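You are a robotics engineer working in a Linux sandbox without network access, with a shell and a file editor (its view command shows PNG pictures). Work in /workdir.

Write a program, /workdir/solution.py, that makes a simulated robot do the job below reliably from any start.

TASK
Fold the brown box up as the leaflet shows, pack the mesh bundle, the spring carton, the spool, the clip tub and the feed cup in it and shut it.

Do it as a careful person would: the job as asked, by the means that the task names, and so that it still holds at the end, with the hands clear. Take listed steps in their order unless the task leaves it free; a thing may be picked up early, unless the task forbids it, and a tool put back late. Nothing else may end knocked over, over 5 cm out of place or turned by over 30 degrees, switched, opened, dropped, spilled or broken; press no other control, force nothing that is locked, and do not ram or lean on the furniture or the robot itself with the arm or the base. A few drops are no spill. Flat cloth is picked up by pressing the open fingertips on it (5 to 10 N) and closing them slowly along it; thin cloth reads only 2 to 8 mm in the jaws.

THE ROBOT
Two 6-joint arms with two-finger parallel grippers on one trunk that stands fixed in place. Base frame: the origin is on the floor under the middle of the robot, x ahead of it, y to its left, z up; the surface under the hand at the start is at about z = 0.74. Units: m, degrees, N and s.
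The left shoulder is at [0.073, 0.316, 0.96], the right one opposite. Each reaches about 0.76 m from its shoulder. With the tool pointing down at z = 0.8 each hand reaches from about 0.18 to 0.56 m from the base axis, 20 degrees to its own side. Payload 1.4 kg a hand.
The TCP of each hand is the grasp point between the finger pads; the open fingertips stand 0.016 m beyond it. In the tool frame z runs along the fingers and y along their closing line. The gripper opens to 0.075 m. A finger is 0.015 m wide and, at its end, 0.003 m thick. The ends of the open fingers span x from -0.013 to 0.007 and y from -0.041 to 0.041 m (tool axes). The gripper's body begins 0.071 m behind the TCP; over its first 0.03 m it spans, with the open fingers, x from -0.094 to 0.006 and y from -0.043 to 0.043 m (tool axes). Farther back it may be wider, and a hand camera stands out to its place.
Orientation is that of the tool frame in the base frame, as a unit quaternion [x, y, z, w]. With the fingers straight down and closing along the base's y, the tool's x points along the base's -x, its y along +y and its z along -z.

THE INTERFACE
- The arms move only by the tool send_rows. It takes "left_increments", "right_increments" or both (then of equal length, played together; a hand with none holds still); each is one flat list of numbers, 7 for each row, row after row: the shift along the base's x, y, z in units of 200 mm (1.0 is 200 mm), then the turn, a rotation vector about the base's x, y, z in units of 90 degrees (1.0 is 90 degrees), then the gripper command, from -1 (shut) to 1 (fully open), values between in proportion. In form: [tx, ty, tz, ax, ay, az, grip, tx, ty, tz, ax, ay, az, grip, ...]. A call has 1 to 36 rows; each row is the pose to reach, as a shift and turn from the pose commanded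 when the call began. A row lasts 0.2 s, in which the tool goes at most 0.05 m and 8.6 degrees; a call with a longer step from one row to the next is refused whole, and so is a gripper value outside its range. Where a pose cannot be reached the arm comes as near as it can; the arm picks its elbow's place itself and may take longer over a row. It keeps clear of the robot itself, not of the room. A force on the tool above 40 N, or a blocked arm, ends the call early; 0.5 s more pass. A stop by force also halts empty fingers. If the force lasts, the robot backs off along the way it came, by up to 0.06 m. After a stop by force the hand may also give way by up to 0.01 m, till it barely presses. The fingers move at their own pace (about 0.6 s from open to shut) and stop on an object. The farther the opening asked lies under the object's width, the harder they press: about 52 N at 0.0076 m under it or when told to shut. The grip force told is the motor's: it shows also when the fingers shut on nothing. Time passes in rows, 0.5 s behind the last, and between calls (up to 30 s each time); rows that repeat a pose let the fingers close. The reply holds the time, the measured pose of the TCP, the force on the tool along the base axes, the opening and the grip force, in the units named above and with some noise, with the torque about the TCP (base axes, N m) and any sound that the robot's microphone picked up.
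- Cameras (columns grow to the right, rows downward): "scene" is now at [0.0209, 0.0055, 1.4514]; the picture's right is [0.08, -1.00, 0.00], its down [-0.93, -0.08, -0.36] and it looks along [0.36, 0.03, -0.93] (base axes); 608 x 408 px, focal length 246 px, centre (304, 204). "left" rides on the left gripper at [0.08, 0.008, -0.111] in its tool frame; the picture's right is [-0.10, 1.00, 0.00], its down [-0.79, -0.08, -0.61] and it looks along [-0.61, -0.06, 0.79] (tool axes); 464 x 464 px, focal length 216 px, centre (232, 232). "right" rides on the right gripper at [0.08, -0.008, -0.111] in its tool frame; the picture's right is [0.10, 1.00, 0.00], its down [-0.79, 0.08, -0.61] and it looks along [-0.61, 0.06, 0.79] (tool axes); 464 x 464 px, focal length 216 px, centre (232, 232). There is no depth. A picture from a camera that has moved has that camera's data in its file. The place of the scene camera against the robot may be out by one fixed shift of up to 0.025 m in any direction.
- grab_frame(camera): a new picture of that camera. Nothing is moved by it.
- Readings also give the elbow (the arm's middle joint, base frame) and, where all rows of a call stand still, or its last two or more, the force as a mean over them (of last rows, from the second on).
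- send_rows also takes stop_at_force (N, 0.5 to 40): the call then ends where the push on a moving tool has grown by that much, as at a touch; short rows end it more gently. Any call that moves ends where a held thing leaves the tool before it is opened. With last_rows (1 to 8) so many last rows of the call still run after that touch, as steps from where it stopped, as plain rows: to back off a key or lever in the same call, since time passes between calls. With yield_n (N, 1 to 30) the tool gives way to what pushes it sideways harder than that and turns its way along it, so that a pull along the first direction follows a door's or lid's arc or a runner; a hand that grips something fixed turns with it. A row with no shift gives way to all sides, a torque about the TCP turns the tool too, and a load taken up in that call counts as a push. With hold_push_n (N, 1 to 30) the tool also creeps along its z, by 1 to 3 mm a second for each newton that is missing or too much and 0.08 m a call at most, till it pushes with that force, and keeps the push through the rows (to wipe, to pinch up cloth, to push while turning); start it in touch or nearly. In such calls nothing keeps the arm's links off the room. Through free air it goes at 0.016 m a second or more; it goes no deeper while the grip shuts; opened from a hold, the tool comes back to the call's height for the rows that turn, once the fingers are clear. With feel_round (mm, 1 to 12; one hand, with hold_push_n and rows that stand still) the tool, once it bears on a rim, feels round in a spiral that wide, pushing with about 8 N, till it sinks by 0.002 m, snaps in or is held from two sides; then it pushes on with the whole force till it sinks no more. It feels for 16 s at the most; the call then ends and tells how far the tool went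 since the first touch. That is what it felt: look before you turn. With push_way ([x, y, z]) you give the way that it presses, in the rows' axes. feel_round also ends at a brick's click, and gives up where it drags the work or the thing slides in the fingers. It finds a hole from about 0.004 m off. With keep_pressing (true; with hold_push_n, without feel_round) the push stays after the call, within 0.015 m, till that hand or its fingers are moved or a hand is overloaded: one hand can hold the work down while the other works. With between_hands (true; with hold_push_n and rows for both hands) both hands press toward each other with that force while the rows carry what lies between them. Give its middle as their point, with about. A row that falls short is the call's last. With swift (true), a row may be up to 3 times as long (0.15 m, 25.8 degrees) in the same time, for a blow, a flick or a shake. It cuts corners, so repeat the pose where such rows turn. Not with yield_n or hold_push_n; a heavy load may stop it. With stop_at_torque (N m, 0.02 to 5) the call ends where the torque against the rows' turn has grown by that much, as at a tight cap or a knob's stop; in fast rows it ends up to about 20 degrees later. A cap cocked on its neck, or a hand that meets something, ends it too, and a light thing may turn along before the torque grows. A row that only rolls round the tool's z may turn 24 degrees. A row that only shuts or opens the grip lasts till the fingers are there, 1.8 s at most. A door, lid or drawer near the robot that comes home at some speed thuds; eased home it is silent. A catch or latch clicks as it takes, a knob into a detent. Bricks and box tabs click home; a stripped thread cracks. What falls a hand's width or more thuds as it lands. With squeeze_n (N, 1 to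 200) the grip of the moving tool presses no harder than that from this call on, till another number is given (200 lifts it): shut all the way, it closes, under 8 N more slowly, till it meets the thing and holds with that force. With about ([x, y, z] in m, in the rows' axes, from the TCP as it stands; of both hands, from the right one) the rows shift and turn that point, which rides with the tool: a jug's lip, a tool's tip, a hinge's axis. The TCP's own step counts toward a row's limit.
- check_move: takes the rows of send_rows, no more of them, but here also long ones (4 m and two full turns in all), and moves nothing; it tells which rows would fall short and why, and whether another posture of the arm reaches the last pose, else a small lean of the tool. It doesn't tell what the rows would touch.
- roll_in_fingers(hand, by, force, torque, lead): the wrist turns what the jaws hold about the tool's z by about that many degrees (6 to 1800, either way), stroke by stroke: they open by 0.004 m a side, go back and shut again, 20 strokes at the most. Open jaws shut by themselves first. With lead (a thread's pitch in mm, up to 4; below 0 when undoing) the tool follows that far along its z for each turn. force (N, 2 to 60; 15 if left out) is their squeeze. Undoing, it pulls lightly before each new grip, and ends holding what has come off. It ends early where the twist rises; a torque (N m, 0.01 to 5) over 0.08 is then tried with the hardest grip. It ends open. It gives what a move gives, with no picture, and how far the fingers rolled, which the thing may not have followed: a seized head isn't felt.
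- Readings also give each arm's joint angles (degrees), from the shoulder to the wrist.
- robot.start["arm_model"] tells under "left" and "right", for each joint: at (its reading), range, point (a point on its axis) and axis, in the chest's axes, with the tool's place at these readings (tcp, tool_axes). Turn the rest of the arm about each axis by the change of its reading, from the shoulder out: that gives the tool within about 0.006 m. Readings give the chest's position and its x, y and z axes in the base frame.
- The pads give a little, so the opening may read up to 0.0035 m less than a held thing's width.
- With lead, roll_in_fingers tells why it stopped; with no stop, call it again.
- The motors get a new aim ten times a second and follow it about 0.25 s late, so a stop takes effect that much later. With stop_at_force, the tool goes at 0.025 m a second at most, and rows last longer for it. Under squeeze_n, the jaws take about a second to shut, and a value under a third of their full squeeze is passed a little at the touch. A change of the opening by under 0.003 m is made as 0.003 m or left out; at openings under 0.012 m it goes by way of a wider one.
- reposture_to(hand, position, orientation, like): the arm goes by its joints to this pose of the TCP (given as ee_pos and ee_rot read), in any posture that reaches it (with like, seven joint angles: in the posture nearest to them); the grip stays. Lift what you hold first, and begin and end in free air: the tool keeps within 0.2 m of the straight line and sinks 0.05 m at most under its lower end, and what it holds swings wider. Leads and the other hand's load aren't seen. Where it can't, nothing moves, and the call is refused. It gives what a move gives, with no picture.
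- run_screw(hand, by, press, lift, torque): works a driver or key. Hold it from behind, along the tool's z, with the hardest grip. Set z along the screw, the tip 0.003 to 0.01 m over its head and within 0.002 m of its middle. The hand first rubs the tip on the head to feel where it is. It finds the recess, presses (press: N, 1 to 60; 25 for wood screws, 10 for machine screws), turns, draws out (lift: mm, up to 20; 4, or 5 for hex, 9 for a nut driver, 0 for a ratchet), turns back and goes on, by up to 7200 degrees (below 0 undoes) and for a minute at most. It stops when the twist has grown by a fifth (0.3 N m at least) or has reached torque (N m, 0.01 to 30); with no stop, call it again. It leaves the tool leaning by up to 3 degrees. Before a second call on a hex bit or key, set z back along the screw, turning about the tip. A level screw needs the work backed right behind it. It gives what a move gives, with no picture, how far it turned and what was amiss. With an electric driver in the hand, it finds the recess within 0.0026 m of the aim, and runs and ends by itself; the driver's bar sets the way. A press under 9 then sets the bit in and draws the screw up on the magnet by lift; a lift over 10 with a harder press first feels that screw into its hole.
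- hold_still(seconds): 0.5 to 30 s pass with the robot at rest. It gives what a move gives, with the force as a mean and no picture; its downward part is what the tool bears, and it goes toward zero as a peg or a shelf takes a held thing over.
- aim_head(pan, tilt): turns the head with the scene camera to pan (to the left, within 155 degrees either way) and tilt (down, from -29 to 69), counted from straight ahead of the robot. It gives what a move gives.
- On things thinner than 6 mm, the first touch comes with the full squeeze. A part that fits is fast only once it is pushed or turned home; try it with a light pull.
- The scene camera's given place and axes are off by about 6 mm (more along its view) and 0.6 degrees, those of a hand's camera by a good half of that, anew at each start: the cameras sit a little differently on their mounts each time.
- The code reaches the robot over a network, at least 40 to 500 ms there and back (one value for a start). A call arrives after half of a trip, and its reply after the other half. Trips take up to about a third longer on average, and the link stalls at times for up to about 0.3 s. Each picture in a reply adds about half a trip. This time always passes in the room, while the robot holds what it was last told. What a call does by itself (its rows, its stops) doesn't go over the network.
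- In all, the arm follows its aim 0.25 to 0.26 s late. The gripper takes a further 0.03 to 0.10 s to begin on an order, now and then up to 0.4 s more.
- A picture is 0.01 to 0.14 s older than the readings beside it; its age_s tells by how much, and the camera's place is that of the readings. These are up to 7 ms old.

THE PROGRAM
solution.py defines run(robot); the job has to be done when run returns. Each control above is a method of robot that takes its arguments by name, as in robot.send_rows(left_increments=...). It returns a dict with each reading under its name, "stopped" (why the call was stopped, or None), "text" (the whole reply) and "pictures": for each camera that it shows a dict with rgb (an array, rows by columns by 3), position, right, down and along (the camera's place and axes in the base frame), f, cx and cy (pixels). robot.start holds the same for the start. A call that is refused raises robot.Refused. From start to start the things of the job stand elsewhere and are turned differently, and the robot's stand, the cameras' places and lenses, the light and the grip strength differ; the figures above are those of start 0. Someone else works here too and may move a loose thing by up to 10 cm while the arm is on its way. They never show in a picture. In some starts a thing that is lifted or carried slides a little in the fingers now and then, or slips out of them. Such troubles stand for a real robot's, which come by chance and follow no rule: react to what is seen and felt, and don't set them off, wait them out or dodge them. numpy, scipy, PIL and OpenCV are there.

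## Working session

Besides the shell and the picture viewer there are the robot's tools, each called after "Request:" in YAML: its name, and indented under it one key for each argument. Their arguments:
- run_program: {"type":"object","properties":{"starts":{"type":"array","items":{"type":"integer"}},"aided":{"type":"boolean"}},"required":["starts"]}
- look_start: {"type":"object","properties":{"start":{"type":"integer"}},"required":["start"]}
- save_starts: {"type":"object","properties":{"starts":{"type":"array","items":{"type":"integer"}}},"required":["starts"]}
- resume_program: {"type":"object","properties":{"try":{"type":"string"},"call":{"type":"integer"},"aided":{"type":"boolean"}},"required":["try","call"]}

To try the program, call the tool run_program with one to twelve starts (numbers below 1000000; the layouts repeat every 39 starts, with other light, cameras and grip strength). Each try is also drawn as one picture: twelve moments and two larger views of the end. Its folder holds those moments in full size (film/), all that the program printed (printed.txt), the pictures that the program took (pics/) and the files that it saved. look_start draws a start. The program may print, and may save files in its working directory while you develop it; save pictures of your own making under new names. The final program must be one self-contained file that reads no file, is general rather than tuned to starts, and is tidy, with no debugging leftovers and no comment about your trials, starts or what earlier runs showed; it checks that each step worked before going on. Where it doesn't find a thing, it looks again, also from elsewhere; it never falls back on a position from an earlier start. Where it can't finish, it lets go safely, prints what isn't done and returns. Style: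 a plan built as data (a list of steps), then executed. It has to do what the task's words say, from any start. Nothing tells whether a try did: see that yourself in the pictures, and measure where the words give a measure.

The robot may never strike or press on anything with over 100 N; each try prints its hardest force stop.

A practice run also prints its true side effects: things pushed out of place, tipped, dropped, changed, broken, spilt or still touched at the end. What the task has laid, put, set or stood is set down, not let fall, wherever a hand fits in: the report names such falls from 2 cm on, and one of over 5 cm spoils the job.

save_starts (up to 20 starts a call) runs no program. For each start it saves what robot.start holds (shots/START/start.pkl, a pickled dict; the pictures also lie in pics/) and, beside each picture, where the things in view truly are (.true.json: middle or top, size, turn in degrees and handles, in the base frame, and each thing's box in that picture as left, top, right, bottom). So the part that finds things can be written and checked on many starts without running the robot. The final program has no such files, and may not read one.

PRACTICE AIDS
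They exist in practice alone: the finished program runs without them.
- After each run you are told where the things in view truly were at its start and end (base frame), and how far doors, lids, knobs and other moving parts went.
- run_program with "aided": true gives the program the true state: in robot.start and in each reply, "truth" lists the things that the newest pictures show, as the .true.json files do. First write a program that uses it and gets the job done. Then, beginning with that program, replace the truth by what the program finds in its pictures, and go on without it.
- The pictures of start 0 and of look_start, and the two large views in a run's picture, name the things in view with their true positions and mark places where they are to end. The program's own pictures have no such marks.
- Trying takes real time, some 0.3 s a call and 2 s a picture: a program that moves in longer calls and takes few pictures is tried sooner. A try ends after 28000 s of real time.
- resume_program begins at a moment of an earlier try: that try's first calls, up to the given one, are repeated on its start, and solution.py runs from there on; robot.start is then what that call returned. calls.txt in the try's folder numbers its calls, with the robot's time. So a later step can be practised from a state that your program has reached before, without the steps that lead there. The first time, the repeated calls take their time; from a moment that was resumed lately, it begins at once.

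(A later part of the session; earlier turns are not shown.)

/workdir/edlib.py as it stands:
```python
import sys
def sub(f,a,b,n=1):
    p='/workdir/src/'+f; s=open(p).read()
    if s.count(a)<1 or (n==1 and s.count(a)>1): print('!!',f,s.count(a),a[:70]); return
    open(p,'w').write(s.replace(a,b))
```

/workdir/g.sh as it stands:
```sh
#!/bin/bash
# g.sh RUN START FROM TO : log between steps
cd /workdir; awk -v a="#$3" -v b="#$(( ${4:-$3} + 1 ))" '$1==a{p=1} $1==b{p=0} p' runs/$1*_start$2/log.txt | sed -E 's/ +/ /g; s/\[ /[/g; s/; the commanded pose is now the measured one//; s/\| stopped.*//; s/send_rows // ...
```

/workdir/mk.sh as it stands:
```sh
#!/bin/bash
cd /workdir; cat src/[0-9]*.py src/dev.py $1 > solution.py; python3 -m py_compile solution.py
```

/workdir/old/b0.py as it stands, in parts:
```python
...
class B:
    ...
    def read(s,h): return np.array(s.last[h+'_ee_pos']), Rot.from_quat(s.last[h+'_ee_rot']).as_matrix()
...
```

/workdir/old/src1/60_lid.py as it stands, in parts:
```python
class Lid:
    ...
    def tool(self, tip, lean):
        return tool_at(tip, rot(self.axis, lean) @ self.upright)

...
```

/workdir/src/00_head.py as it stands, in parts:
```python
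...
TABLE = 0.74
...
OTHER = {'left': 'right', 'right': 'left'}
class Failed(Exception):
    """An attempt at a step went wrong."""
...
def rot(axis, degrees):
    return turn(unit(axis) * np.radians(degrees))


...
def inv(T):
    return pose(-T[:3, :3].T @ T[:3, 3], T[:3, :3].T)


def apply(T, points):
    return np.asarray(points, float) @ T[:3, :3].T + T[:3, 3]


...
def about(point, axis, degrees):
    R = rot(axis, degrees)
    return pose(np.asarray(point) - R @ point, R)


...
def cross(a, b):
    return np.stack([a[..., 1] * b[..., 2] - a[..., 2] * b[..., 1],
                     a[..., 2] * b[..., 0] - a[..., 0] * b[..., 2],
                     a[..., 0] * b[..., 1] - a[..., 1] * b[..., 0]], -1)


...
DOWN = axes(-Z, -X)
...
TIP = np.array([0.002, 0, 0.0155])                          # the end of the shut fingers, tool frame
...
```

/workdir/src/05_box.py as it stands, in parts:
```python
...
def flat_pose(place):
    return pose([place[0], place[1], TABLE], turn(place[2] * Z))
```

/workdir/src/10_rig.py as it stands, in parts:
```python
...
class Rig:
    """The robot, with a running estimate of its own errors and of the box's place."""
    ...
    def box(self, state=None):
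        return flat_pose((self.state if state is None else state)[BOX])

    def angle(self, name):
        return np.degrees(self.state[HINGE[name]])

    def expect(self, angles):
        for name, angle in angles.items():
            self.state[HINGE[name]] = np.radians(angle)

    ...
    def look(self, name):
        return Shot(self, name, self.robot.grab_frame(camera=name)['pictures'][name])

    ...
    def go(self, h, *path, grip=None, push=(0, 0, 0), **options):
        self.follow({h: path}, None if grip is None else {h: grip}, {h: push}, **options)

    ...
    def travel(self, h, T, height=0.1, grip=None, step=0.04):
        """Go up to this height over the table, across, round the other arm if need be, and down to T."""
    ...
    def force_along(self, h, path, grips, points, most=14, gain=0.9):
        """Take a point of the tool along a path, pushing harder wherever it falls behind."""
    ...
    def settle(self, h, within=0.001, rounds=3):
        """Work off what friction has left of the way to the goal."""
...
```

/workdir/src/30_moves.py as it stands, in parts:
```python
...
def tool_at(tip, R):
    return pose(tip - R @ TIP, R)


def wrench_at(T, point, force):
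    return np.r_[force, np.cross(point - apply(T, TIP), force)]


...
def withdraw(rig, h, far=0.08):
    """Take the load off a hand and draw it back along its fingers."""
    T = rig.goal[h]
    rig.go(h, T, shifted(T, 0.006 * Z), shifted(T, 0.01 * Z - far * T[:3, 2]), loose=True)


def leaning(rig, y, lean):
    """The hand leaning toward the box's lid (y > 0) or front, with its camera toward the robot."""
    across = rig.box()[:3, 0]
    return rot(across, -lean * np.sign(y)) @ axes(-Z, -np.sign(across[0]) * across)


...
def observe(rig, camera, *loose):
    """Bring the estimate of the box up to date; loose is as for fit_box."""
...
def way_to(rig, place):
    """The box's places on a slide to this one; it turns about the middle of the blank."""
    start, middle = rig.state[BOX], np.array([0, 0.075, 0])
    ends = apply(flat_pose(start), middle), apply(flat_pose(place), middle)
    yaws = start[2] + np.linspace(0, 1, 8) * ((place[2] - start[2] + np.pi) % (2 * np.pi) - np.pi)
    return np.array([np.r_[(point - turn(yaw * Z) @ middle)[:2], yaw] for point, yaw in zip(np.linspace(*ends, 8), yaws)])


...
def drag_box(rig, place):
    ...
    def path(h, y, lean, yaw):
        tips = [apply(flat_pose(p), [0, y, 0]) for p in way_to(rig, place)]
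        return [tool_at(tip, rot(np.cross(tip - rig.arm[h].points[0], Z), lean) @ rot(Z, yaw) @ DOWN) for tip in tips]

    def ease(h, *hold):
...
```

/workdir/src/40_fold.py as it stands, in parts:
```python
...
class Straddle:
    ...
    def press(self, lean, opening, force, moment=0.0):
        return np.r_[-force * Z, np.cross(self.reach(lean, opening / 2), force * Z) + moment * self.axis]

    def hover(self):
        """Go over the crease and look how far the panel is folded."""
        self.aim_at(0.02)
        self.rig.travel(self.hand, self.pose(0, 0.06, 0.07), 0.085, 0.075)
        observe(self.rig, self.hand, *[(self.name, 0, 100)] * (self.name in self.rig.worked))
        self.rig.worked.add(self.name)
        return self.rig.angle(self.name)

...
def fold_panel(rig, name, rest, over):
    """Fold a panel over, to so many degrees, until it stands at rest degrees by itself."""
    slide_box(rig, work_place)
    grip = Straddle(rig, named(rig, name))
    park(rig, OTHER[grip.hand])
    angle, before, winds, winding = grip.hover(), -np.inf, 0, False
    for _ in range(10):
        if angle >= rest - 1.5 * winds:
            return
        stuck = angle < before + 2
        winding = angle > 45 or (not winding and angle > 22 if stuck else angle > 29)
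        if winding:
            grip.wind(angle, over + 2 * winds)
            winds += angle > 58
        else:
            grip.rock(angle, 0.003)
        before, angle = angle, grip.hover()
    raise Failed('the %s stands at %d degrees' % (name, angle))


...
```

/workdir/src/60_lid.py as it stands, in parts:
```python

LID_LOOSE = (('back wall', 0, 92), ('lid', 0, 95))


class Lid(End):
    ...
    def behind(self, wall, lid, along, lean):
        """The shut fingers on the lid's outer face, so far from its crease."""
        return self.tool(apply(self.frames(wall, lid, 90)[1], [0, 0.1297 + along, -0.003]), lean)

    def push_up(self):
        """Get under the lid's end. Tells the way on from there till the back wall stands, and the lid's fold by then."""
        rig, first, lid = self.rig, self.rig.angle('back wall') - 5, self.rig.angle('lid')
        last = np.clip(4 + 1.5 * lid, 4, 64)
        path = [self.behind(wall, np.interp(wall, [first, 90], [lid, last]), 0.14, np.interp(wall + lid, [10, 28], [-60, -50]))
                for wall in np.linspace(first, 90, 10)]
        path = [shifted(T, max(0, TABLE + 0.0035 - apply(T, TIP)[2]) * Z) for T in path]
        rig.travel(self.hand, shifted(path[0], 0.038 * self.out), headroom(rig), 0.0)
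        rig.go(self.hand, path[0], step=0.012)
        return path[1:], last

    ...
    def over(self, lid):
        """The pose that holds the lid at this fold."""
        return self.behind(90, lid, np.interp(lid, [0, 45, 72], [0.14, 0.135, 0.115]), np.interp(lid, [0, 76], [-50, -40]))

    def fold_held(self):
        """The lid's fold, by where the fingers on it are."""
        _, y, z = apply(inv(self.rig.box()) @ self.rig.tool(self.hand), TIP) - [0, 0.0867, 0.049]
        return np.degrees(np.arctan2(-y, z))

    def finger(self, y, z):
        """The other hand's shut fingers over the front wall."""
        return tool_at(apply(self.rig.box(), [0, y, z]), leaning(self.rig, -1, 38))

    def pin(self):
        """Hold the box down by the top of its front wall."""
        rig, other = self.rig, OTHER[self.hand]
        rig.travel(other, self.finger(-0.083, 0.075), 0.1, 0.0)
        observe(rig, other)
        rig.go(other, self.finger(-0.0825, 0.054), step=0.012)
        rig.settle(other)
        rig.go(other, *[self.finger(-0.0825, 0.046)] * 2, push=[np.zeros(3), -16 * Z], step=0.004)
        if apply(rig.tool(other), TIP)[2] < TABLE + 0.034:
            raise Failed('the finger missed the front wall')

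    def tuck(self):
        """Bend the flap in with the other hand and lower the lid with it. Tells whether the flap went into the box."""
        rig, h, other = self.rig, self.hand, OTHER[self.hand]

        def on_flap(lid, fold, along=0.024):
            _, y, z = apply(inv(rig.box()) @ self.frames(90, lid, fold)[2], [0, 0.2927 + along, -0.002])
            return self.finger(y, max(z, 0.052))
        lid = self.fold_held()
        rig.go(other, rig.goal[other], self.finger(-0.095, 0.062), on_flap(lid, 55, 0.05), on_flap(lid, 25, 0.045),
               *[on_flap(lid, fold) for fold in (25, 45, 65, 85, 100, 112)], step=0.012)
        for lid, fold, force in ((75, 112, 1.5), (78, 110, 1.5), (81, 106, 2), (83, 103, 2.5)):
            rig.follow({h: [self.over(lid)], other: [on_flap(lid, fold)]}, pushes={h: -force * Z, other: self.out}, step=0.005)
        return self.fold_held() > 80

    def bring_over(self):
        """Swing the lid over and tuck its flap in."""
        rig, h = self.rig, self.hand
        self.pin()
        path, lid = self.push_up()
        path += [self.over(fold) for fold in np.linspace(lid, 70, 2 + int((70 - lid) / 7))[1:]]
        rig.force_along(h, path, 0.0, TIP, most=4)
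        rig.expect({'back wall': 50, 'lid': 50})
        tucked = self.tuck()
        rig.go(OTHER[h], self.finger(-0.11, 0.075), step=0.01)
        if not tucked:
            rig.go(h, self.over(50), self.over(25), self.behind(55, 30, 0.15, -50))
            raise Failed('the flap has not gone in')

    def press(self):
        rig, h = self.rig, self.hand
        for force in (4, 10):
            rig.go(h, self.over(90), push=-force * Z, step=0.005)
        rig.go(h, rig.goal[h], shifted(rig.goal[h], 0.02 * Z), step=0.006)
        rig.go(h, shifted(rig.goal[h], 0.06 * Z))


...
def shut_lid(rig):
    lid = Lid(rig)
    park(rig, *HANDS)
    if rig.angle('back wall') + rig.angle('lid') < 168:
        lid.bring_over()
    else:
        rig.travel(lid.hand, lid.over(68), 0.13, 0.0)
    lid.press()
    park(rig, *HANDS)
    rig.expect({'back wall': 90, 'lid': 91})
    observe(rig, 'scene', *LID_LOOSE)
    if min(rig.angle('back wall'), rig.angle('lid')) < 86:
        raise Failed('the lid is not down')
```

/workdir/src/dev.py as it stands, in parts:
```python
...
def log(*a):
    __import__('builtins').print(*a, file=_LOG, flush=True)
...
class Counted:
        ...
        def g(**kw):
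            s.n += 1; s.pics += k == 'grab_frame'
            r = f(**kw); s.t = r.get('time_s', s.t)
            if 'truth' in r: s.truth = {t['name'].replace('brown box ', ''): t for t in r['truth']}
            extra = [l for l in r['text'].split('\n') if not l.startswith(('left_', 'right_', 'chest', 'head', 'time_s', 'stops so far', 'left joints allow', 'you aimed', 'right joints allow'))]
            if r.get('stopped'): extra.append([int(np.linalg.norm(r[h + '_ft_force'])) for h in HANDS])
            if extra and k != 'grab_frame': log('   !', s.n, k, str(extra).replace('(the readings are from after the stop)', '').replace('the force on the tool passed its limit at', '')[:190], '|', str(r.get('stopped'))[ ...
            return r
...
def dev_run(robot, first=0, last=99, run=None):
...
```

```bash
cd /workdir && ./g.sh 118 13 32
```

```text
#32 shut the lid @1106 t0
 1107 B337,22,177.2 l [116.8 -377.7 315.2] [112.9 -303.1 315.1] g 74.7 0 0 F [-1 0 1]
 1108 l [0.1 -83. 74.7] g 0.0 34 -38 F [-1 1 2]
 1109 l 227 0.87 (336 18 177) e[-1 -3 -0.3] WT=80/86 IW=99/93 LBE=98/94
 1110 l [1.4 -83. 53.2] g 0.0 35 -38 F [-1 0 2]
 1111 l [2.4 -82.4 52.5] g 0.0 35 -38 F [4 0 1]
 1112 l [-0.4 -81.4 52.9] g 0.0 35 -38 F [3 -1 0]
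 1113 l [0.2 -81.3 53.3] g 0.0 35 -38 F [-1 1 -2]
 1114 l [-1.1 -82.2 45.4] g 0.0 34 -38 F [-1 0 17]
 1115 H16 r [1.4 294.2 69. ] g 0.0 39 53 F [0 0 2]
 1116 H16 r [1.7 256.5 68.6] g 0.0 40 53 F [-2 2 -1]
 1117 H15 r [-0. 246.2 89.5] g 0.0 39 50 F [-2 2 -2]
 1118 H16 r [1.3 233.6 111.2] g 0.0 40 49 F [-3 2 -1]
 1119 H16 r [1.1 215.2 130.8] g 0.0 39 50 F [-2 1 -2]
 1120 H15 r [0.2 198.1 147.9] g 0.0 39 50 F [-2 1 -1] L=2
 1121 H16 r [1.3 176.5 159.8] g 0.0 40 50 F [0 2 -2]
 1122 H16 r [0.2 155.2 170.8] g 0.0 39 50 F [0 2 -3] L=4
 1123 H16 r [-2.4 130.7 180.9] g 0.0 40 50 F [-3 2 -3]
 1124 H16 r [-2.2 106.4 186.1] g 0.0 39 50 F [1 1 -2] L=6
 1125 H16 r [0.3 81.1 183.5] g 0.0 39 50 F [2 2 0]
 1126 H16 r [0.6 65.5 180.8] g 0.0 40 48 F [3 2 0] L=9
 1127 H16 r [-0.2 50.4 178.2] g 0.0 40 48 F [3 3 1] L=15
 1128 H15 r [-0.7 34.4 172.5] g 0.0 40 47 F [3 3 0] L=22
 1129 H16 r [-0.5 20.3 165.9] g 0.0 40 46 F [3 3 0] L=29
 1130 H16 r [-0.6 6.7 157.2] g 0.0 39 46 F [3 3 2] L=35
 1131 H16 r [-0.3 -4.1 148. ] g 0.0 39 44 F [3 4 1] L=41
 1132 H15 r [-0. -13.6 134.7] g 0.0 39 44 F [3 4 2] L=48
 1133 H16 r [-0. -16.7 117.3] g 0.0 39 42 F [4 4 1] L=55
 1134 H14 r [-0.1 -20.2 103.2] g 0.0 40 41 F [3 3 2] L=62
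 1135 H15 r [0.2 -21.6 91.3] g 0.0 39 41 F [4 4 3] L=67
 1138 B336,13,177.1 H4 l [0.3 -71.2 79.2] g 0.0 35 -38 F [0 -1 3] FL=74 L=78
 1139 B335,11,176.9 H2 r [0.4 -20.2 73.9] g 0.0 39 39 F [-1 0 1] L=82
 1139 H1 l [0.3 -71.4 64.1] g 0.0 35 -38 F [1 -1 3]
 1140 H3 r [0.5 -20.5 73.2] g 0.0 39 39 F [2 5 4]
 1140 H6 l [0.5 -72.3 60.3] g 0.0 35 -39 F [-1 -1 3]
 1141 H4 r [0.6 -21.5 72.7] g 0.0 39 39 F [3 6 7]
 1141 H10 l [0.4 -73.8 58.1] g 0.0 35 -39 F [1 -2 4]
 1142 H3 r [0.3 -23.6 72.6] g 0.0 40 40 F [1 5 9] FL=78 L=78
 1142 H10 l [0.3 -75.7 56.4] g 0.0 35 -39 F [1 -1 3]
held 77.92528802446886
 1145 H3 l [0. -109.3 75.1] g 0.0 35 -38 F [-1 2 -2] L=83 FL=58 BW=90
 1146 r [-0.5 128.6 185.2] g 0.0 39 50 F [-1 -1 -1] L=49 BW=52
 PRINT shut the lid: the flap has not gone in
 1147 l [-1.3 -122.3 67. ] [-1.3 -98.8 85.4] g 29.9 0 -38 F [-2 0 -1]
 1148 l [1.1 -122.9 125.4] [1.1 -99.4 143.9] g 29.9 0 -38 F [1 0 -1] LBE=89 RBE=89
 1149 l [116.3 -356.7 316.8] [114.5 -326.9 316.7] g 29.9 0 0 F [-2 2 -1]
 1150 r [74.3 388.1 316.5] g 0.0 39 0 F [-1 -1 -1]
 PRINT Not done: shut the lid
#end @1150 t2409 pics 5
```

```bash
cd /workdir
for s in 13 35 7 6; do echo == $s; ./g.sh 117 $s 18 19 | cut -c1-150; done; ./g.sh 117 13 9 | cut -c1-120;  ./g.sh 117 13 23 | cut -c1-120
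```

```text
== 13
#18 raise the front wall @500 t1054
 lag 503 129 20 24.0
 505 l 109 0.8 (386 125 178) e[-2 -1 -0.3] RBE=0/-6 LS=83/79
 518 l 131 0.72 (386 125 178) e[-2 -0 -0.2] FW=17/22 IW=71/62 RBE=0/-6 LS=84/79
#19 the inner wall over and lock its tabs @518 t1094
 ! 545 ['stopped in row 2 (left hand): the held thing left the tool', [1, 5]] 
 lag 546 127 20 27.0
 ! 549 ['stopped in row 1 (left hand): the held thing left the tool', [1, 6]] 
 lag 550 125 20 27.0
 ! 551 ['stopped in row 5 (left hand): the held thing left the tool', [0, 6]] 
 lag 552 125 20 28.0
 ! 558 ['stopped in row 7 (left hand): the held thing left the tool', [0, 6]] 
 lag 559 125 20 28.0
 ! 577 ['stopped in row 3 (left hand): 40 N ', [4, 4]] 
 580 l 97 0.94 (382 126 179) e[-2 -6 -0.2] FW=46/52 WT=25/35 IW=72/74 RBE=0/-6 LS=84/79
 PRINT the inner wall over and lock its tabs: the tabs have not caught
 588 s 374 0.98 (385 130 179) e[1 -2 0.1] FW=56/52 WT=26/35
 589 s 372 0.98 (385 130 179) e[1 -2 0.1] FW=53/52 WT=41/35 IW=70/74
 lag 591 129 20 24.0
 ! 614 ['stopped in row 2 (left hand): the held thing left the tool', [1, 4]] 
 lag 615 127 20 27.0
 ! 618 ['stopped in row 1 (left hand): the held thing left the tool', [0, 4]] 
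 lag 619 125 20 27.0
 ! 621 ['stopped in row 1 (left hand): the held thing left the tool', [0, 6]] 
 lag 622 125 20 27.0
 ! 625 ['stopped in row 1 (left hand): the held thing left the tool', [1, 6]] 
 lag 626 125 20 28.0
 ! 645 ['heard: click, click', 'stopped in row 4 (left hand): the arm was blocked', [2, 5]] 
 648 l 121 0.83 (387 133 178) e[-1 -4 -0.6] FW=85/89 WT=65/87 IW=117/92 RS=89/89 RBE=0/-6 LS=89/89 LFE=90/90
== 35
#18 raise the front wall @517 t992
 lag 520 127 20 25.0
 522 l 103 0.8 (388 103 182) e[8 -8 -1.8] RBE=0/-7 LS=82/78
 535 l 132 0.8 (388 103 182) e[8 -8 -1.7] FW=17/22 IW=69/62 RBE=0/-7 LS=84/78
#19 the inner wall over and lock its tabs @535 t1028
 ! 576 ['stopped in row 4 (left hand): the held thing left the tool', [0, 5]] 
 lag 577 122 20 28.0
 ! 581 ['stopped in row 2 (left hand): the held thing left the tool', [0, 6]] 
 lag 582 122 20 29.0
 ! 590 ['stopped in row 3 (left hand): 40 N ', [4, 5]] 
 593 l 116 0.96 (385 105 184) e[9 -13 -2.1] FW=47/52 WT=25/34 IW=72/72 RBE=0/-7 LS=84/78
 PRINT the inner wall over and lock its tabs: the tabs have not caught
 601 s 410 0.98 (386 109 184) e[10 -9 -1.6] WT=26/34
 602 s 373 0.94 (386 109 184) e[10 -9 -1.7] FW=53/52 WT=48/34 IW=133/72 RS=78/82
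 lag 604 127 20 25.0
 ! 632 ['stopped in row 1 (left hand): the held thing left the tool', [4, 2]] 
 lag 633 124 20 27.0
 ! 635 ['stopped in row 8 (left hand): the held thing left the tool', [0, 7]] 
 lag 636 123 20 29.0
 ! 653 ['heard: click, click'] | None
 656 l 123 0.82 (391 113 181) e[9 -11 -1.9] FW=84/89 WT=66/79 IW=118/100 RS=89/89 RBE=0/-7 LS=88/89
== 7
#18 raise the front wall @418 t856
 lag 421 125 20 24.0
 423 r 106 0.74 (395 -104 -3) e[-7 -10 -1.3] RS=85/80 LBE=0/-9
 436 r 136 0.96 (394 -104 -3) e[-7 -10 -1.5] FW=18/20 IW=66/63 RS=86/80 LBE=0/-9
#19 the inner wall over and lock its tabs @436 t895
 ! 464 ['stopped in row 2 (right hand): the held thing left the tool', [5, 1]] 
 lag 465 122 20 27.0
 ! 479 ['stopped in row 4 (right hand): the held thing left the tool', [5, 0]] 
 ! 488 ['stopped in row 5 (right hand): the held thing left the tool', [5, 1]] 
 lag 489 126 20 28.0
 ! 493 ['stopped in row 3 (right hand): 40 N ', [4, 5]] 
 496 r 84 0.93 (391 -108 -4) e[-7 -6 -1.0] FW=52/52 WT=25/35 IW=72/72 RS=86/80 LBE=0/-9
 PRINT the inner wall over and lock its tabs: the tabs have not caught
 504 s 408 0.97 (394 -110 -4) e[-3 -8 -1.0] WT=27/35
 505 s 370 0.96 (394 -110 -4) e[-3 -9 -1.0] FW=55/52 WT=30/35 IW=77/72 LS=78/82
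 lag 507 125 20 25.0
 ! 527 ['stopped in row 2 (right hand): the held thing left the tool', [4, 1]] 
 ! 530 ['stopped in row 2 (right hand): the held thing left the tool', [5, 2]] 
 ! 536 ['stopped in row 1 (right hand): the held thing left the tool', [5, 0]] 
 ! 540 ['stopped in row 1 (right hand): the held thing left the tool', [6, 0]] 
 ! 559 ['heard: click, click'] | None
 562 r 121 0.82 (397 -112 -2) e[-6 -6 -1.1] FW=85/90 WT=60/78 IW=123/101 RS=89/89 LS=88/89 LBE=0/-9
== 6
#18 raise the front wall @447 t866
 lag 450 129 21 25.0
 452 r 108 0.58 (389 -113 2) e[2 8 1.9] RS=85/80 LBE=0/-8
 465 r 130 0.92 (390 -113 2) e[3 8 2.0] FW=17/21 IW=66/61 RS=85/80 LBE=0/-8
#19 the inner wall over and lock its tabs @465 t903
 ! 493 ['stopped in row 2 (right hand): the held thing left the tool', [6, 1]] 
 lag 494 126 20 27.0
 ! 496 ['stopped in row 1 (right hand): the held thing left the tool', [5, 1]] 
 lag 497 124 20 29.0
 ! 498 ['stopped in row 6 (right hand): the held thing left the tool', [6, 2]] 
 lag 499 124 20 28.0
 ! 501 ['stopped in row 1 (right hand): the held thing left the tool', [6, 2]] 
 lag 502 124 20 28.0
 ! 504 ['stopped in row 1 (right hand): the held thing left the tool', [6, 1]] 
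 lag 505 124 20 28.0
 ! 507 ['stopped in row 1 (right hand): the held thing left the tool', [6, 0]] 
 lag 508 124 20 27.0
 ! 510 ['stopped in row 2 (right hand): the held thing left the tool', [7, 1]] 
 ! 511 ['stopped in row 1 (right hand): the held thing left the tool', [1, 1]] 
 lag 511 141 22 1.0
 PRINT the inner wall over and lock its tabs: stopped in row 1 (right hand): the held thing left the tool
 522 s 262 0.75 (392 -105 2) e[4 4 1.8] FW=18/52 WT=0/24 IW=66/74
 523 s 360 0.94 (392 -103 2) e[4 6 1.8] FW=51/52 WT=41/24 IW=129/74 LS=79/83
 lag 525 129 21 24.0
 ! 550 ['stopped in row 2 (right hand): the held thing left the tool', [5, 0]] 
 lag 551 125 20 27.0
 ! 553 ['stopped in row 1 (right hand): the held thing left the tool', [6, 0]] 
 lag 554 124 20 28.0
 ! 556 ['stopped in row 3 (right hand): the held thing left the tool', [8, 0]] 
 lag 557 124 20 27.0
 ! 558 ['stopped in row 6 (right hand): the held thing left the tool', [7, 1]] 
 lag 559 124 20 29.0
 ! 560 ['stopped in row 5 (right hand): the held thing left the tool', [7, 0]] 
 lag 561 124 20 28.0
 ! 562 ['stopped in row 7 (right hand): the held thing left the tool', [6, 1]] 
 lag 563 124 20 27.0
 ! 564 ['stopped in row 6 (right hand): the held thing left the tool', [7, 0]] 
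 lag 565 125 20 29.0
 ! 566 ['stopped in row 6 (right hand): the held thing left the tool', [8, 0]] 
 lag 567 124 20 29.0
 ! 568 ['stopped in row 5 (right hand): the held thing left the tool', [7, 0]] 
 lag 569 125 20 28.0
 ! 570 ['stopped in row 5 (right hand): the held thing left the tool', [7, 1]] 
 PRINT the inner wall over and lock its tabs: stopped in row 5 (right hand): the held thing left the tool
 581 s 366 0.93 (392 -95 2) e[4 4 1.8] WT=39/24 IW=144/74 LS=78/83
 582 s 365 0.99 (393 -93 2) e[4 6 1.7] FW=57/52 WT=9/24 IW=96/74 LS=78/83
 lag 584 128 21 25.0
 ! 606 ['stopped in row 2 (right hand): the held thing left the tool', [5, 1]] 
 lag 607 124 20 26.0
 ! 610 ['stopped in row 1 (right hand): the held thing left the tool', [7, 1]] 
 lag 611 124 20 29.0
 ! 613 ['stopped in row 1 (right hand): the held thing left the tool', [8, 1]] 
 lag 614 123 20 30.0
 ! 617 ['stopped in row 1 (right hand): the held thing left the tool', [7, 0]] 
 lag 618 124 20 29.0
 ! 620 ['stopped in row 5 (right hand): the held thing left the tool', [5, 1]] 
 lag 621 124 20 28.0
 ! 629 ['stopped in row 3 (right hand): the held thing left the tool', [6, 0]] 
 lag 630 124 20 29.0
 ! 639 ['heard: click, click'] | None
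 642 r 162 0.9 (397 -95 4) e[1 11 2.0] FW=85/90 WT=58/78 IW=123/101 RS=89/89 LS=90/89 LFE=90/90 LBE=0/-8
#9 square the blank @63 t130
 66 r 88 0.97 (393 115 141) e[2 -2 -0.3]
 81 s NOFIT 51 0.15 (389 121 180) e[-3 1 26.9]
 81 s 299 0.98 (393 117 153) e[1 -2 -0.2]
 83 r 129 0.93 (392 116 153) e[0 -4 -0.2]
 100 s 209 0.61 (385 119 166) e[-12 -4 1.7]
 102 r 180 0.98 (397 119 164) e[-1 -4 0.0]
 119 s 336 0.99 (393 122 168) e[-6 -3 -0.4]
 PRINT square the blank: the box does not follow
 120 s 336 0.99 (399 122 168) e[0 -3 -0.4]
 122 r 168 0.99 (399 120 168) e[0 -5 -0.5]
 139 s 335 0.98 (395 124 171) e[-3 -2 0.0]
 141 r 165 0.98 (398 121 171) e[0 -5 -0.2]
 158 s 336 0.99 (396 123 172) e[-2 -3 0.0]
 160 r 163 0.98 (398 121 172) e[0 -5 -0.2]
 177 s 336 0.99 (397 123 174) e[-1 -3 -0.0]
#23 fold the near lid wing @758 t1528
 760 r 147 0.95 (389 126 178) e[-2 -3 0.0]
 774 r 140 0.89 (388 125 178) e[-2 -3 -0.3] RLW=-1/0 LBE=99/95
 788 r 143 0.89 (387 125 177) e[-2 -3 0.1] RLW=-1/0 LBE=100/95
 802 r 140 0.89 (387 125 177) e[-2 -2 -0.1] RLW=-0/0 LBE=100/95
 816 r 137 0.88 (386 124 176) e[-2 -2 -0.0] RLW=-1/0 LBE=101/95
 829 r 142 0.91 (385 124 176) e[-2 -3 -0.2] RLW=-0/0 LBE=101/95
 843 r 142 0.91 (384 123 175) e[-2 -3 0.1] RLW=0/0 LBE=101/95
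 857 r 141 0.9 (383 123 175) e[-2 -3 -0.1] RLW=5/6 LBE=101/95
 870 r 147 0.94 (383 123 175) e[-2 -3 -0.2] RLW=20/19 LBE=101/95
 883 r 143 0.91 (383 123 174) e[-2 -2 0.1] RLW=34/32 LBE=101/95
 894 r 141 0.82 (382 123 174) e[-1 -2 -0.1] RLW=89/87 LBE=101/94
 PRINT fold the near lid wing: the near lid wing stands at 89 degrees
 898 s 507 0.99 (386 123 174) e[3 -2 0.2] WT=79/86 IW=99/93
 900 r 144 0.89 (383 123 174) e[-0 -2 -0.1] LLW=91/86
 917 s 505 0.99 (389 123 176) e[1 -2 0.0] WT=79/86 IW=99/93
 919 r 128 0.72 (388 124 175) e[-0 -1 -0.6] RLW=89/87 LLW=90/86
```

```bash
cd /workdir && python3 - <<'E'
exec(open('/workdir/edlib.py').read())
s=open('src/60_lid.py').read()
a=s.index("    def finger(self, y, z):"); b=s.index("    def press(self):")
s=s[:a]+'''    def pin(self):
        """Hold the box down by the top of its front wall, with the outer finger of the other hand; the inner one
        stands just inside the wall. Tells the point of touch."""
        rig, other, R = self.rig, OTHER[self.hand], leaning(self.rig, -1, 38)
        inward = (HORN / 2 + 0.003) * rot(self.axis, 38) @ self.out

        def at(height):
            return tool_at(apply(rig.box(), [0, -0.084, height]) + inward, R)
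        rig.travel(other, at(0.073), 0.1, HORN)
        observe(rig, other)
        rig.go(other, at(0.052), step=0.012)
        rig.settle(other)
        rig.go(other, *[at(0.0445)] * 2, push=[np.zeros(3), -16 * Z], step=0.004, loose=True)
        touch = apply(rig.tool(other), TIP) - inward
        if touch[2] < TABLE + 0.033:
            raise Failed('the finger missed the front wall')
        return touch

    def tuck(self, touch):
        """Stand the pinning hand up, so that its inner finger bends the flap in, and lower the lid along it.
        Tells whether the flap went into the box."""
        rig, h, other = self.rig, self.hand, OTHER[self.hand]
        pinned = rig.tool(other)
        for rise, lid, force in ((14, 70, 1.5), (26, 70, 2), (25, 74, 3), (21, 77, 4.5), (16, 80, 6), (10, 83, 6), (0, 83, 3)):
            T = about(touch, self.axis, -rise) @ pinned
            rig.follow({h: [self.over(lid)], other: [T]}, pushes={h: -force * Z, other: wrench_at(T, touch, -16 * Z)}, step=0.005, loose=True)
        return self.fold_held() > 80

    def bring_over(self):
        """Swing the lid over and tuck its flap in."""
        rig, h = self.rig, self.hand
        touch = self.pin()
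        path, lid = self.push_up()
        path += [self.over(fold) for fold in np.linspace(lid, 70, 2 + int((70 - lid) / 7))[1:]]
        rig.force_along(h, path, 0.0, TIP, most=4)
        rig.expect({'back wall': 50, 'lid': 50})
        if not self.tuck(touch):
            rig.go(h, self.over(50), self.over(25), self.behind(55, 30, 0.15, -50))
            raise Failed('the flap has not gone in')
        withdraw(rig, OTHER[h], 0.04)

'''+s[b:]
s=s.replace("LID_LOOSE = (('back wall', 0, 92), ('lid', 0, 95))","LID_LOOSE = (('back wall', 0, 92), ('lid', 0, 95))\nHORN = 0.007        # opening of the jaws that guide the flap")
s=s.replace("    if min(rig.angle('back wall'), rig.angle('lid')) < 86:","    if rig.angle('back wall') < 80 or rig.angle('back wall') + rig.angle('lid') < 174:")
open('src/60_lid.py','w').write(s)
sub('30_moves.py', """        tips = [apply(flat_pose(p), [0, y, 0]) for p in way_to(rig, place)]
        return [tool_at(tip, rot(np.cross(tip - rig.arm[h].points[0], Z), lean) @ rot(Z, yaw) @ DOWN) for tip in tips]
""", """        boxes = [flat_pose(p) for p in way_to(rig, place)]
        tip = apply(boxes[4], [0, y, 0])
        hold = inv(boxes[4]) @ tool_at(tip, rot(np.cross(tip - rig.arm[h].points[0], Z), lean) @ rot(Z, yaw) @ DOWN)
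        return [box @ hold for box in boxes]
""")
sub('40_fold.py', """    for _ in range(10):
        if angle >= rest - 1.5 * winds:
            return
        stuck""", """    for stroke in range(11):
        if angle >= rest - 1.5 * winds:
            return
        if stroke == 10:
            raise Failed('the %s stands at %d degrees' % (name, angle))
        stuck""")
sub('40_fold.py', """        before, angle = angle, grip.hover()
    raise Failed('the %s stands at %d degrees' % (name, angle))
""", """        before, angle = angle, grip.hover()
""")
E
cat > g.sh <<'E'
#!/bin/bash
# g.sh RUN START FROM [TO] : log between steps (T=1 with trace lines)
cd /workdir; awk -v a="#$3" -v b="#$(( ${4:-$3} + 1 ))" '$1==a{p=1} $1==b{p=0} p' runs/$1*_start$2/log.txt | grep -Ev "$([ -z "$T" ] && echo '^    [0-9]|^   lag' || echo '^   lag')" | sed -E 's/ +/ /g; s/\[ /[/g; s/; the commanded pose is now the measured one//; s/\| stopped.*//; s/send_rows //; s/roll //; s/stopped in row/row/; s/the held thing left the tool/LEFT/; s/\.([] ])/\1/g' | cut -c1-${W:-150}
E
cat > e.py <<'E'
TRACE=1
TRIES=1
_f = Rig.follow
def follow(rig, paths, *a, **k):
    _f(rig, paths, *a, **k)
    if len(paths) == 2: rig.look('scene')
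Rig.follow = follow
def run(robot): dev_run(robot, 32, 32, '117_start13')
E
./mk.sh e.py
```

```text
(no output)
```

Request:
resume_program:
  try: "117_start13"
  call: 1106
  aided: true

```text
start 13: the program ran to its end; ended at 2414 s after 51 calls; force stops 0; side effects: none; picture: runs/119_start13/film.png
truly, at the start (base frame, m): brown box middle [0.392, 0.117, 0.741], turned 141.0 degrees; mesh bundle middle [0.303, 0.477, 0.75], turned -14.0 degrees; brown box inside top [0.391, 0.116, 0.743], turned 141.0 degrees; spring carton middle [0.464, -0.382, 0.753], turned 179.0 degrees; spool middle [0.524, 0.398, 0.752], turned -22.0 degrees; clip tub middle [0.286, 0.368, 0.754], turned 141.0 degrees; feed cup middle [0.462, -0.137, 0.755], turned 15.0 degrees; brown box lid middle [0.259, -0.047, 0.741], turned to -0.0 degrees (shut 90.0, open 0.0); brown box back wall middle [0.324, 0.033, 0.741], turned to -0.0 degrees (shut 90.0, open 0.0); brown box right lid wing middle [0.177, 0.016, 0.741], turned to 0.0 degrees (shut 90.0, open 0.0); brown box left lid wing middle [0.338, -0.115, 0.741], turned to 0.0 degrees (shut 90.0, open 0.0); brown box right back ear middle [0.236, 0.104, 0.741], turned to 0.0 degrees (shut 90.0, open 0.0); brown box lid flap middle [0.197, -0.124, 0.741], turned to 0.0 degrees (shut 90.0, open 0.0); brown box left back ear middle [0.412, -0.038, 0.741], turned to 0.0 degrees (shut 90.0, open 0.0); brown box right front ear middle [0.373, 0.274, 0.741], turned to 0.0 degrees (shut 90.0, open 0.0); brown box right side middle [0.304, 0.188, 0.741], turned to 0.0 degrees (shut 90.0, open 0.0)
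truly, at the end (base frame, m): brown box middle [0.336, 0.027, 0.741], turned 178.0 degrees; mesh bundle middle [0.297, -0.009, 0.753], turned -2.0 degrees; brown box inside top [0.336, 0.025, 0.743], turned 178.0 degrees; spring carton middle [0.376, -0.016, 0.756], turned 179.0 degrees; spool middle [0.283, 0.062, 0.755], turned -65.0 degrees; clip tub middle [0.391, 0.058, 0.757], turned 107.0 degrees; feed cup middle [0.337, 0.059, 0.758], turned 14.0 degrees; brown box wall top middle [0.34, 0.11, 0.785], turned to 87.1 degrees (shut 90.0, open 0.0); brown box front wall middle [0.34, 0.113, 0.763], turned to 89.3 degrees (shut 90.0, open 0.0); brown box inner wall middle [0.34, 0.106, 0.764], turned to 92.0 degrees (shut 90.0, open 0.0); brown box lid flap middle [0.339, 0.102, 0.761], turned to 85.1 degrees (shut 90.0, open 0.0); brown box right back ear middle [0.266, -0.054, 0.763], turned to 90.2 degrees (shut 90.0, open 0.0); brown box back wall middle [0.333, -0.061, 0.763], turned to 87.7 degrees (shut 90.0, open 0.0)
truly, parts that move: brown box lid turns from 90 (shut) to 0 (open) degrees: -0 at the start, -1.3 to 94.6 on the way, 94.6 at the end; brown box back wall turns from 90 (shut) to 0 (open) degrees: -0 at the start, -0 to 87.7 on the way, 87.7 at the end; brown box right lid wing turns from 90 (shut) to 0 (open) degrees: 0 at the start, 0 to 87.5 on the way, 87.5 at the end; brown box left lid wing turns from 90 (shut) to 0 (open) degrees: 0 at the start, 0 to 87.5 on the way, 87.5 at the end; brown box right back ear turns from 90 (shut) to 0 (open) degrees: 0 at the start, 0 to 92.1 on the way, 90.2 at the end; brown box lid flap turns from 90 (shut) to 0 (open) degrees: 0 at the start, 0 to 121.6 on the way, 85.1 at the end; brown box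 left back ear turns from 90 (shut) to 0 (open) degrees: 0 at the start, 0 to 94.2 on the way, 94.2 at the end; brown box right front ear turns from 90 (shut) to 0 (open) degrees: 0 at the start, 0 to 0 on the way, 0 at the end
```

```bash
cd /workdir && T=1 ./g.sh 119 13 32 | sed -n '1,10p;30,70p'
```

```text
#32 shut the lid @1106 t0
 1107 B337,22,177.2 l [116 -378.1 316.3] [112.3 -303.5 316 ] g 74.7 0 0 F [-2 1 2]
 1108 l [0.9 -82.9 74.4] [0.9 -76.9 79 ] g 7.6 0 -38 F [0 0 1]
 1109 l 225 0.87 (336 18 177) e[-1 -4 -0.4] WT=79/86 IW=99/93 LBE=98/94
 1110 l [1.4 -81.9 53.7] [1.4 -75.9 58.4] g 7.6 0 -38 F [-1 0 0]
 1111 l [1 -81.8 52.3] [1 -75.8 57 ] g 7.6 0 -38 F [0 0 3]
 1112 l [2.8 -82.3 53 ] [2.8 -76.3 57.7] g 7.6 0 -38 F [1 -1 -1]
 1113 l [0.3 -81.7 53.9] [0.3 -75.7 58.6] g 7.6 0 -38 F [2 0 -1]
 1114 l [-3.3 -81.5 46.3] [-3.3 -76.4 50.2] g 6.4 0 -38 F [0 0 17]
 1115 H17 r [1.5 294.5 69.5] g 0.0 36 53 F [0 0 2]
 1135 H16 r [-0.6 -22.2 100.9] g 0.0 36 42 F [4 6 8] FL=58
 1136 B337,24,177.1 H11 r [-0.7 -22.2 98.4] g 0.0 35 42 F [1 3 6] WT=88 L=66 FL=93
 1136 H6 l [-2.8 -81.2 43.5] [-2.8 -75.5 46 ] g 6.2 0 -24 F [1 -1 11]
 1138 H13 r [-1.9 -21.4 90.3] g 0.0 36 41 F [2 2 3] FL=104 L=75
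 1138 H4 l [-3 -77.7 37.6] [-3 -73.7 38.6] g 4.1 0 -14 F [5 -5 11]
 1140 H11 r [-2.2 -21.6 89.2] g 0.0 36 41 F [2 6 7]
 1140 H9 l [-2.6 -77.1 37.4] [-2.6 -72.8 38.4] g 4.4 0 -14 F [-2 -1 12]
 1142 H10 r [-2.2 -22.7 84.7] g 0.0 35 41 F [2 6 10]
 1142 H12 l [-3.5 -78.1 37.4] [-3.5 -72.8 39 ] g 5.5 0 -17 F [-3 3 10]
 1144 H11 r [-2.5 -24.6 74.6] g 0.0 36 40 F [-1 3 9] FL=111 L=80
 1144 H9 l [-3.3 -78 37.6] [-3.3 -72.8 39.6] g 5.5 0 -22 F [-3 4 10]
 1146 H11 r [-3.4 -26 67 ] g 0.0 36 40 F [2 3 9] FL=116 L=84
 1146 H9 l [-3.4 -77.4 37.9] [-3.3 -72.5 40.4] g 5.5 0 -27 F [-2 4 10]
 1148 H13 r [-3.4 -27.3 65.9] g 0.0 35 40 F [-1 1 5] FL=122
 1148 H5 l [-3.4 -76.9 39.3] [-3.3 -72.5 42.6] g 5.5 0 -37 F [-1 5 13]
 1150 B337,27,177.9 H4 l [-2.9 -106.3 85.6] [-2.9 -100.3 90.3] g 7.6 0 -38 F [0 1 -1] FL=90
 1151 r [-1.6 -26.1 45.5] g 0.0 36 39 F [-1 1 4] L=94 FL=86
 1152 r [-1.6 -24.8 42.3] g 0.0 36 38 F [0 1 10]
 1153 r [-2.6 -28.6 66.6] g 0.0 36 39 F [0 1 -2]
 1154 r [-1.9 -28 126.8] g 0.0 36 39 F [0 0 -2]
 1155 l [116.7 -345.4 315.4] [116.2 -337.8 315.4] g 7.6 0 0 F [-1 0 -1]
 1156 r [75.3 387.6 314.3] g 0.0 36 0 F [-2 0 2] RBE=90 BW=88
 1157 s 469 0.91 (336 23 178) e[0 -3 0.1] WT=79/87 IW=99/92 BW=86/88 L=93 FL=63/85
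#end @1157 t2413 pics 9
```

```bash
cd /workdir && python3 - <<'E'
exec(open('/workdir/edlib.py').read())
sub('60_lid.py', "[0, -0.084, height]", "[0, -0.0855, height]")
sub('60_lid.py', "((14, 70, 1.5), (26, 70, 2), (25, 74, 3), (21, 77, 4.5), (16, 80, 6), (10, 83, 6), (0, 83, 3))", "((14, 63, 1.5), (24, 67, 2), (24, 73, 3), (21, 77, 4.5), (16, 80, 6), (10, 83, 6), (0, 83, 3))")
sub('60_lid.py', "np.linspace(lid, 70, 2 + int((70 - lid) / 7))[1:]]", "np.linspace(lid, 62, 2 + int((62 - lid) / 7))[1:]]")
sub('60_lid.py', "last = np.clip(4 + 1.5 * lid, 4, 64)", "last = np.clip(4 + 1.5 * lid, 4, 58)")
sub('60_lid.py', "wrench_at(T, touch, -16 * Z)", "wrench_at(T, touch, -13 * Z)")
E
printf "TRACE=1\ndef run(robot): dev_run(robot, 19, 19, '117_start35')\nTRIES=1\n" > e.py; ./mk.sh e.py
```

```text
(no output)
```

Request:
resume_program:
  try: "117_start35"
  call: 535
  aided: true

```text
start 35: the program ran to its end; ended at 1104 s after 57 calls; force stops 2, the hardest at 40 N; side effects: none; picture: runs/120_start35/film.png
truly, at the start (base frame, m): brown box middle [0.374, 0.038, 0.741], turned 144.0 degrees; mesh bundle middle [0.271, 0.245, 0.75], turned 168.0 degrees; brown box inside top [0.373, 0.036, 0.743], turned 144.0 degrees; spring carton middle [0.276, -0.437, 0.753], turned 65.0 degrees; spool middle [0.503, 0.409, 0.752], turned -55.0 degrees; clip tub middle [0.332, 0.335, 0.754], turned 166.0 degrees; feed cup middle [0.666, -0.367, 0.755], turned -95.0 degrees; brown box right side middle [0.283, 0.105, 0.741], turned to 0.0 degrees (shut 90.0, open 0.0); brown box right front ear middle [0.348, 0.194, 0.741], turned to -0.0 degrees (shut 90.0, open 0.0); brown box right back ear middle [0.219, 0.018, 0.741], turned to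 0.0 degrees (shut 90.0, open 0.0); brown box front wall middle [0.438, 0.125, 0.741], turned to -0.0 degrees (shut 90.0, open 0.0); brown box wall top middle [0.452, 0.145, 0.741], turned to -0.0 degrees (shut 90.0, open 0.0); brown box inner wall middle [0.467, 0.165, 0.741], turned to 0.0 degrees (shut 90.0, open 0.0); brown box back wall middle [0.31, -0.049, 0.741], turned to -0.0 degrees (shut 90.0, open 0.0); brown box left lid wing middle [0.331, -0.196, 0.741], turned to 0.0 degrees (shut 90.0, open 0.0); brown box left side middle [0.465, -0.029, 0.741], turned to 0.0 degrees (shut 90.0, open 0.0)
truly, at the end (base frame, m): brown box middle [0.376, 0.115, 0.741], turned -175.0 degrees; mesh bundle middle [0.406, 0.403, 0.75], turned -178.0 degrees; brown box inside top [0.376, 0.113, 0.743], turned -175.0 degrees; spool middle [0.503, 0.409, 0.752], turned -55.0 degrees; clip tub middle [0.31, 0.412, 0.754], turned 155.0 degrees; brown box wall top middle [0.369, 0.198, 0.785], turned to 82.7 degrees (shut 90.0, open 0.0); brown box back wall middle [0.385, 0.007, 0.742], turned to 0.0 degrees (shut 90.0, open 0.0); brown box inner wall middle [0.37, 0.194, 0.764], turned to 96.3 degrees (shut 90.0, open 0.0); brown box front wall middle [0.369, 0.201, 0.763], turned to 89.4 degrees (shut 90.0, open 0.0); brown box right back ear middle [0.29, 0.0, 0.763], turned to -7.4 degrees (shut 90.0, open 0.0); brown box left back ear middle [0.476, 0.015, 0.763], turned to 0.2 degrees (shut 90.0, open 0.0); brown box right side middle [0.285, 0.107, 0.763], turned to 88.9 degrees (shut 90.0, open 0.0); brown box lid middle [0.393, -0.096, 0.742], turned to -0.0 degrees (shut 90.0, open 0.0); brown box left side middle [0.468, 0.122, 0.763], turned to 88.9 degrees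 (shut 90.0, open 0.0); brown box right lid wing middle [0.29, -0.107, 0.742], turned to 0.8 degrees (shut 90.0, open 0.0); brown box left lid wing middle [0.497, -0.09, 0.742], turned to 0.3 degrees (shut 90.0, open 0.0)
truly, parts that move: brown box right side turns from 90 (shut) to 0 (open) degrees: 0 at the start, 0 to 146.2 on the way, 88.9 at the end; brown box right front ear turns from 90 (shut) to 0 (open) degrees: -0 at the start, -27.3 to 155.9 on the way, 89.5 at the end; brown box right back ear turns from 90 (shut) to 0 (open) degrees: 0 at the start, -27.3 to 0.3 on the way, -7.4 at the end; brown box front wall turns from 90 (shut) to 0 (open) degrees: -0 at the start, -0.7 to 90.9 on the way, 89.4 at the end; brown box wall top turns from 90 (shut) to 0 (open) degrees: -0 at the start, -1.4 to 84.9 on the way, 82.7 at the end; brown box inner wall turns from 90 (shut) to 0 (open) degrees: 0 at the start, 0 to 130.5 on the way, 96.3 at the end; brown box back wall turns from 90 (shut) to 0 (open) degrees: -0 at the start, -0.1 to 0.8 on the way, 0 at the end; brown box left lid wing turns from 90 (shut) to 0 (open) degrees: 0 at the start, 0 to 0.5 on the way, 0.3 at the end
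```

```bash
cd /workdir && T=1 ./g.sh 120 35 19 | sed -n '12,75p'
```

```text
 546 H26 l [49.1 -96.7 33.1] [48.9 -60.3 98.7] g 75.0 0 -61 F [1 -3 0] RFE=86 FW=73
 547 H25 l [47.4 -93.9 32 ] [47.8 -59.1 98.4] g 75.0 0 -62 F [2 -3 2] FW=78 RS=80
 548 H25 l [47.3 -89.7 29.7] [47.9 -55 96.3] g 75.0 0 -62 F [-3 -6 -3] RFE=89 FW=86
 549 H25 l [49.1 -88 32.9] [49.4 -56.6 93.3] g 68.1 1 -63 F [1 -2 1] FW=90
 550 H26 l [50.2 -87.4 33.7] [50.3 -59.3 88.1] g 61.2 0 -63 F [2 -1 2] FW=88
 551 H25 l [49.6 -88.9 34 ] [49.6 -64 82.3] g 54.3 1 -63 F [2 1 1] FW=86
 552 H24 l [49.5 -89.2 34.2] [49.5 -67.4 76.4] g 47.5 0 -63 F [2 0 1]
 553 H25 l [50.9 -93.1 29.1] [50.7 -67.3 68.9] g 47.5 1 -57 F [-3 -4 -3] WT=2 IW=65 FW=80
 554 H25 l [51.2 -91.1 30.8] [51.1 -64 66.2] g 44.6 1 -53 F [-4 -3 -3] FW=84
 555 H25 l [50.6 -90.7 31.7] [50.4 -60.9 64.9] g 44.6 1 -48 F [-4 -3 -3] IW=68
 556 H25 l [50.2 -89.3 32.7] [50.2 -58.9 61.3] g 41.7 0 -43 F [-4 -3 -1] IW=72 FW=88
 557 H25 l [50.4 -88.9 32.3] [50.3 -58.3 56.4] g 39.0 2 -38 F [-1 -2 -2] IW=79
 558 H24 l [50.8 -89.3 33.5] [50.7 -56.9 54.6] g 38.7 0 -33 F [2 -1 0] IW=82
 559 H25 l [50 -89.1 34.2] [49.9 -57.5 50.7] g 35.7 0 -28 F [1 -2 0] WT=4 IW=89
 560 H25 l [49.9 -88 34.2] [49.8 -57.6 46.7] g 32.9 0 -22 F [-1 -3 0] RFE=91 IW=94 FW=91
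 561 H25 l [49.5 -88.8 35.3] [49.5 -57.3 44.9] g 32.9 0 -17 F [3 -3 4] IW=96
 562 H25 l [49.2 -88.8 36.7] [49.1 -60.4 42.1] g 28.9 0 -11 F [1 -2 8] WT=6 IW=103 LS=80
 563 H25 l [49.1 -88.2 37.7] [49.1 -61.5 39.9] g 26.8 5 -5 F [2 -3 12] WT=8 IW=107
 564 H25 l [49.1 -88.3 36.7] [49.1 -62.7 38.2] g 25.6 11 -3 F [3 -3 16] IW=110
 565 H24 l [49.1 -88.4 35.7] [49.1 -63.3 37.1] g 25.2 8 -3 F [0 -1 20] WT=10 LS=82
 566 H25 l [49.5 -88.3 34.3] [49.6 -65.7 35.5] g 22.7 20 -3 F [-1 -1 22] IW=117 RS=82
 567 H25 l [51 -88.5 33.3] [51 -67.5 34.3] g 21.1 26 -3 F [-2 0 25] WT=12 IW=119 LS=83
 568 H26 l [49.7 -88.8 33.1] [49.8 -71.1 33.9] g 17.7 27 -3 F [1 0 27] WT=18 IW=121 RS=84
 569 H25 l [49.8 -86.9 32.8] [49.8 -74.6 33.4] g 12.3 30 -3 F [0 0 14] WT=30 IW=126 RS=86 LS=86
 570 H24 l [49.7 -86.6 32.9] [49.7 -76.5 33.3] g 10.1 35 -3 F [-2 0 13] WT=41
 571 H25 l [49.4 -86.7 32.8] [49.4 -77.9 33.2] g 8.8 58 -2 F [-1 0 13] WT=46
 572 H25 l [48.7 -88.3 26.2] [48.7 -74.4 26.2] g 13.9 8 0 F [0 -1 2] WT=39 IW=123
 573 H24 l [48.8 -87.8 24.9] [48.9 -72.6 24.8] g 15.2 6 0 F [4 -1 6]
 574 H25 l [49.4 -87.1 18.1] [49.5 -69.7 18 ] g 17.4 4 0 F [5 -1 7]
 575 H25 l [49.7 -87.9 16 ] [49.7 -70.7 16.1] g 17.2 3 0 F [4 -1 6]
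 ! 576 ['row 4 (left hand): LEFT', [0, 4]] 
 577 H0 r [44.4 45.3 -4.7] [-30.5 44.4 -6.2] g 74.9 0 1 F [1 4 27] WT=51
 578 H26 l [49.3 -87.6 14.3] [49.3 -75.9 14.4] g 11.7 6 0 F [2 -1 5]
 579 H26 l [49.1 -87.4 13.9] [49.1 -78.9 13.9] g 8.5 32 0 F [0 2 3] WT=57
 580 H27 l [48.9 -87.7 13.1] [48.9 -79 13.2] g 8.7 19 0 F [-1 1 3] IW=122
 581 H27 l [50.4 -87.8 14.1] [50.4 -79.1 14.1] g 8.7 18 0 F [3 0 4] WT=59
 582 H26 l [50.6 -87.7 14.6] [50.6 -79 14.6] g 8.7 18 0 F [3 0 4]
 583 B382,113,182.9 H26 l [47.2 -89.9 14.8] [47.3 -81.2 14.7] g 8.7 19 1 F [11 -3 6] IW=120 RS=88 LS=88
 584 B384,114,181.9 H26 l [43.9 -92.6 16.9] [44.2 -83.8 16.7] g 8.8 19 1 F [14 -3 15] WT=61
 585 H25 l [44.2 -92.9 16.5] [44.6 -84.1 16.4] g 8.8 19 1 F [13 -3 22] IW=114 WT=66
 586 H26 l [44.8 -93.3 15.5] [45.1 -84.3 15.3] g 9.0 20 1 F [9 -2 26] IW=107 WT=73
 587 H25 l [47.8 -94.3 12.7] [48.1 -85.3 12.5] g 9.0 20 1 F [6 -1 30] IW=103 WT=78
 ! 588 ['heard: click, click', 'row 3 (left hand): 40 N ', [5, 5]] 
 588 l [42.5 -93.7 18.3] [43 -84.7 18.1] g 9.1 21 1 F [-4 2 3] IW=96 WT=85
 589 B376,115,184.7 l [55.4 -92 14.7] [55.3 -82.9 14.7] g 9.1 21 0 F [-6 -1 1]
 590 l [54.5 -120.8 76.9] [53.7 -46.2 77 ] g 74.6 0 0 F [0 0 -3] WT=83
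 591 l 165 0.93 (383 104 183) e[7 -10 -2.0] FW=85/89 IW=102/96 RS=93/89 RBE=0/-7
 592 r [38.2 86.7 68.1] [-36.7 88.4 66.9] g 75.0 0 1 F [-3 -2 -2]
#end @592 t1104 pics 1
```

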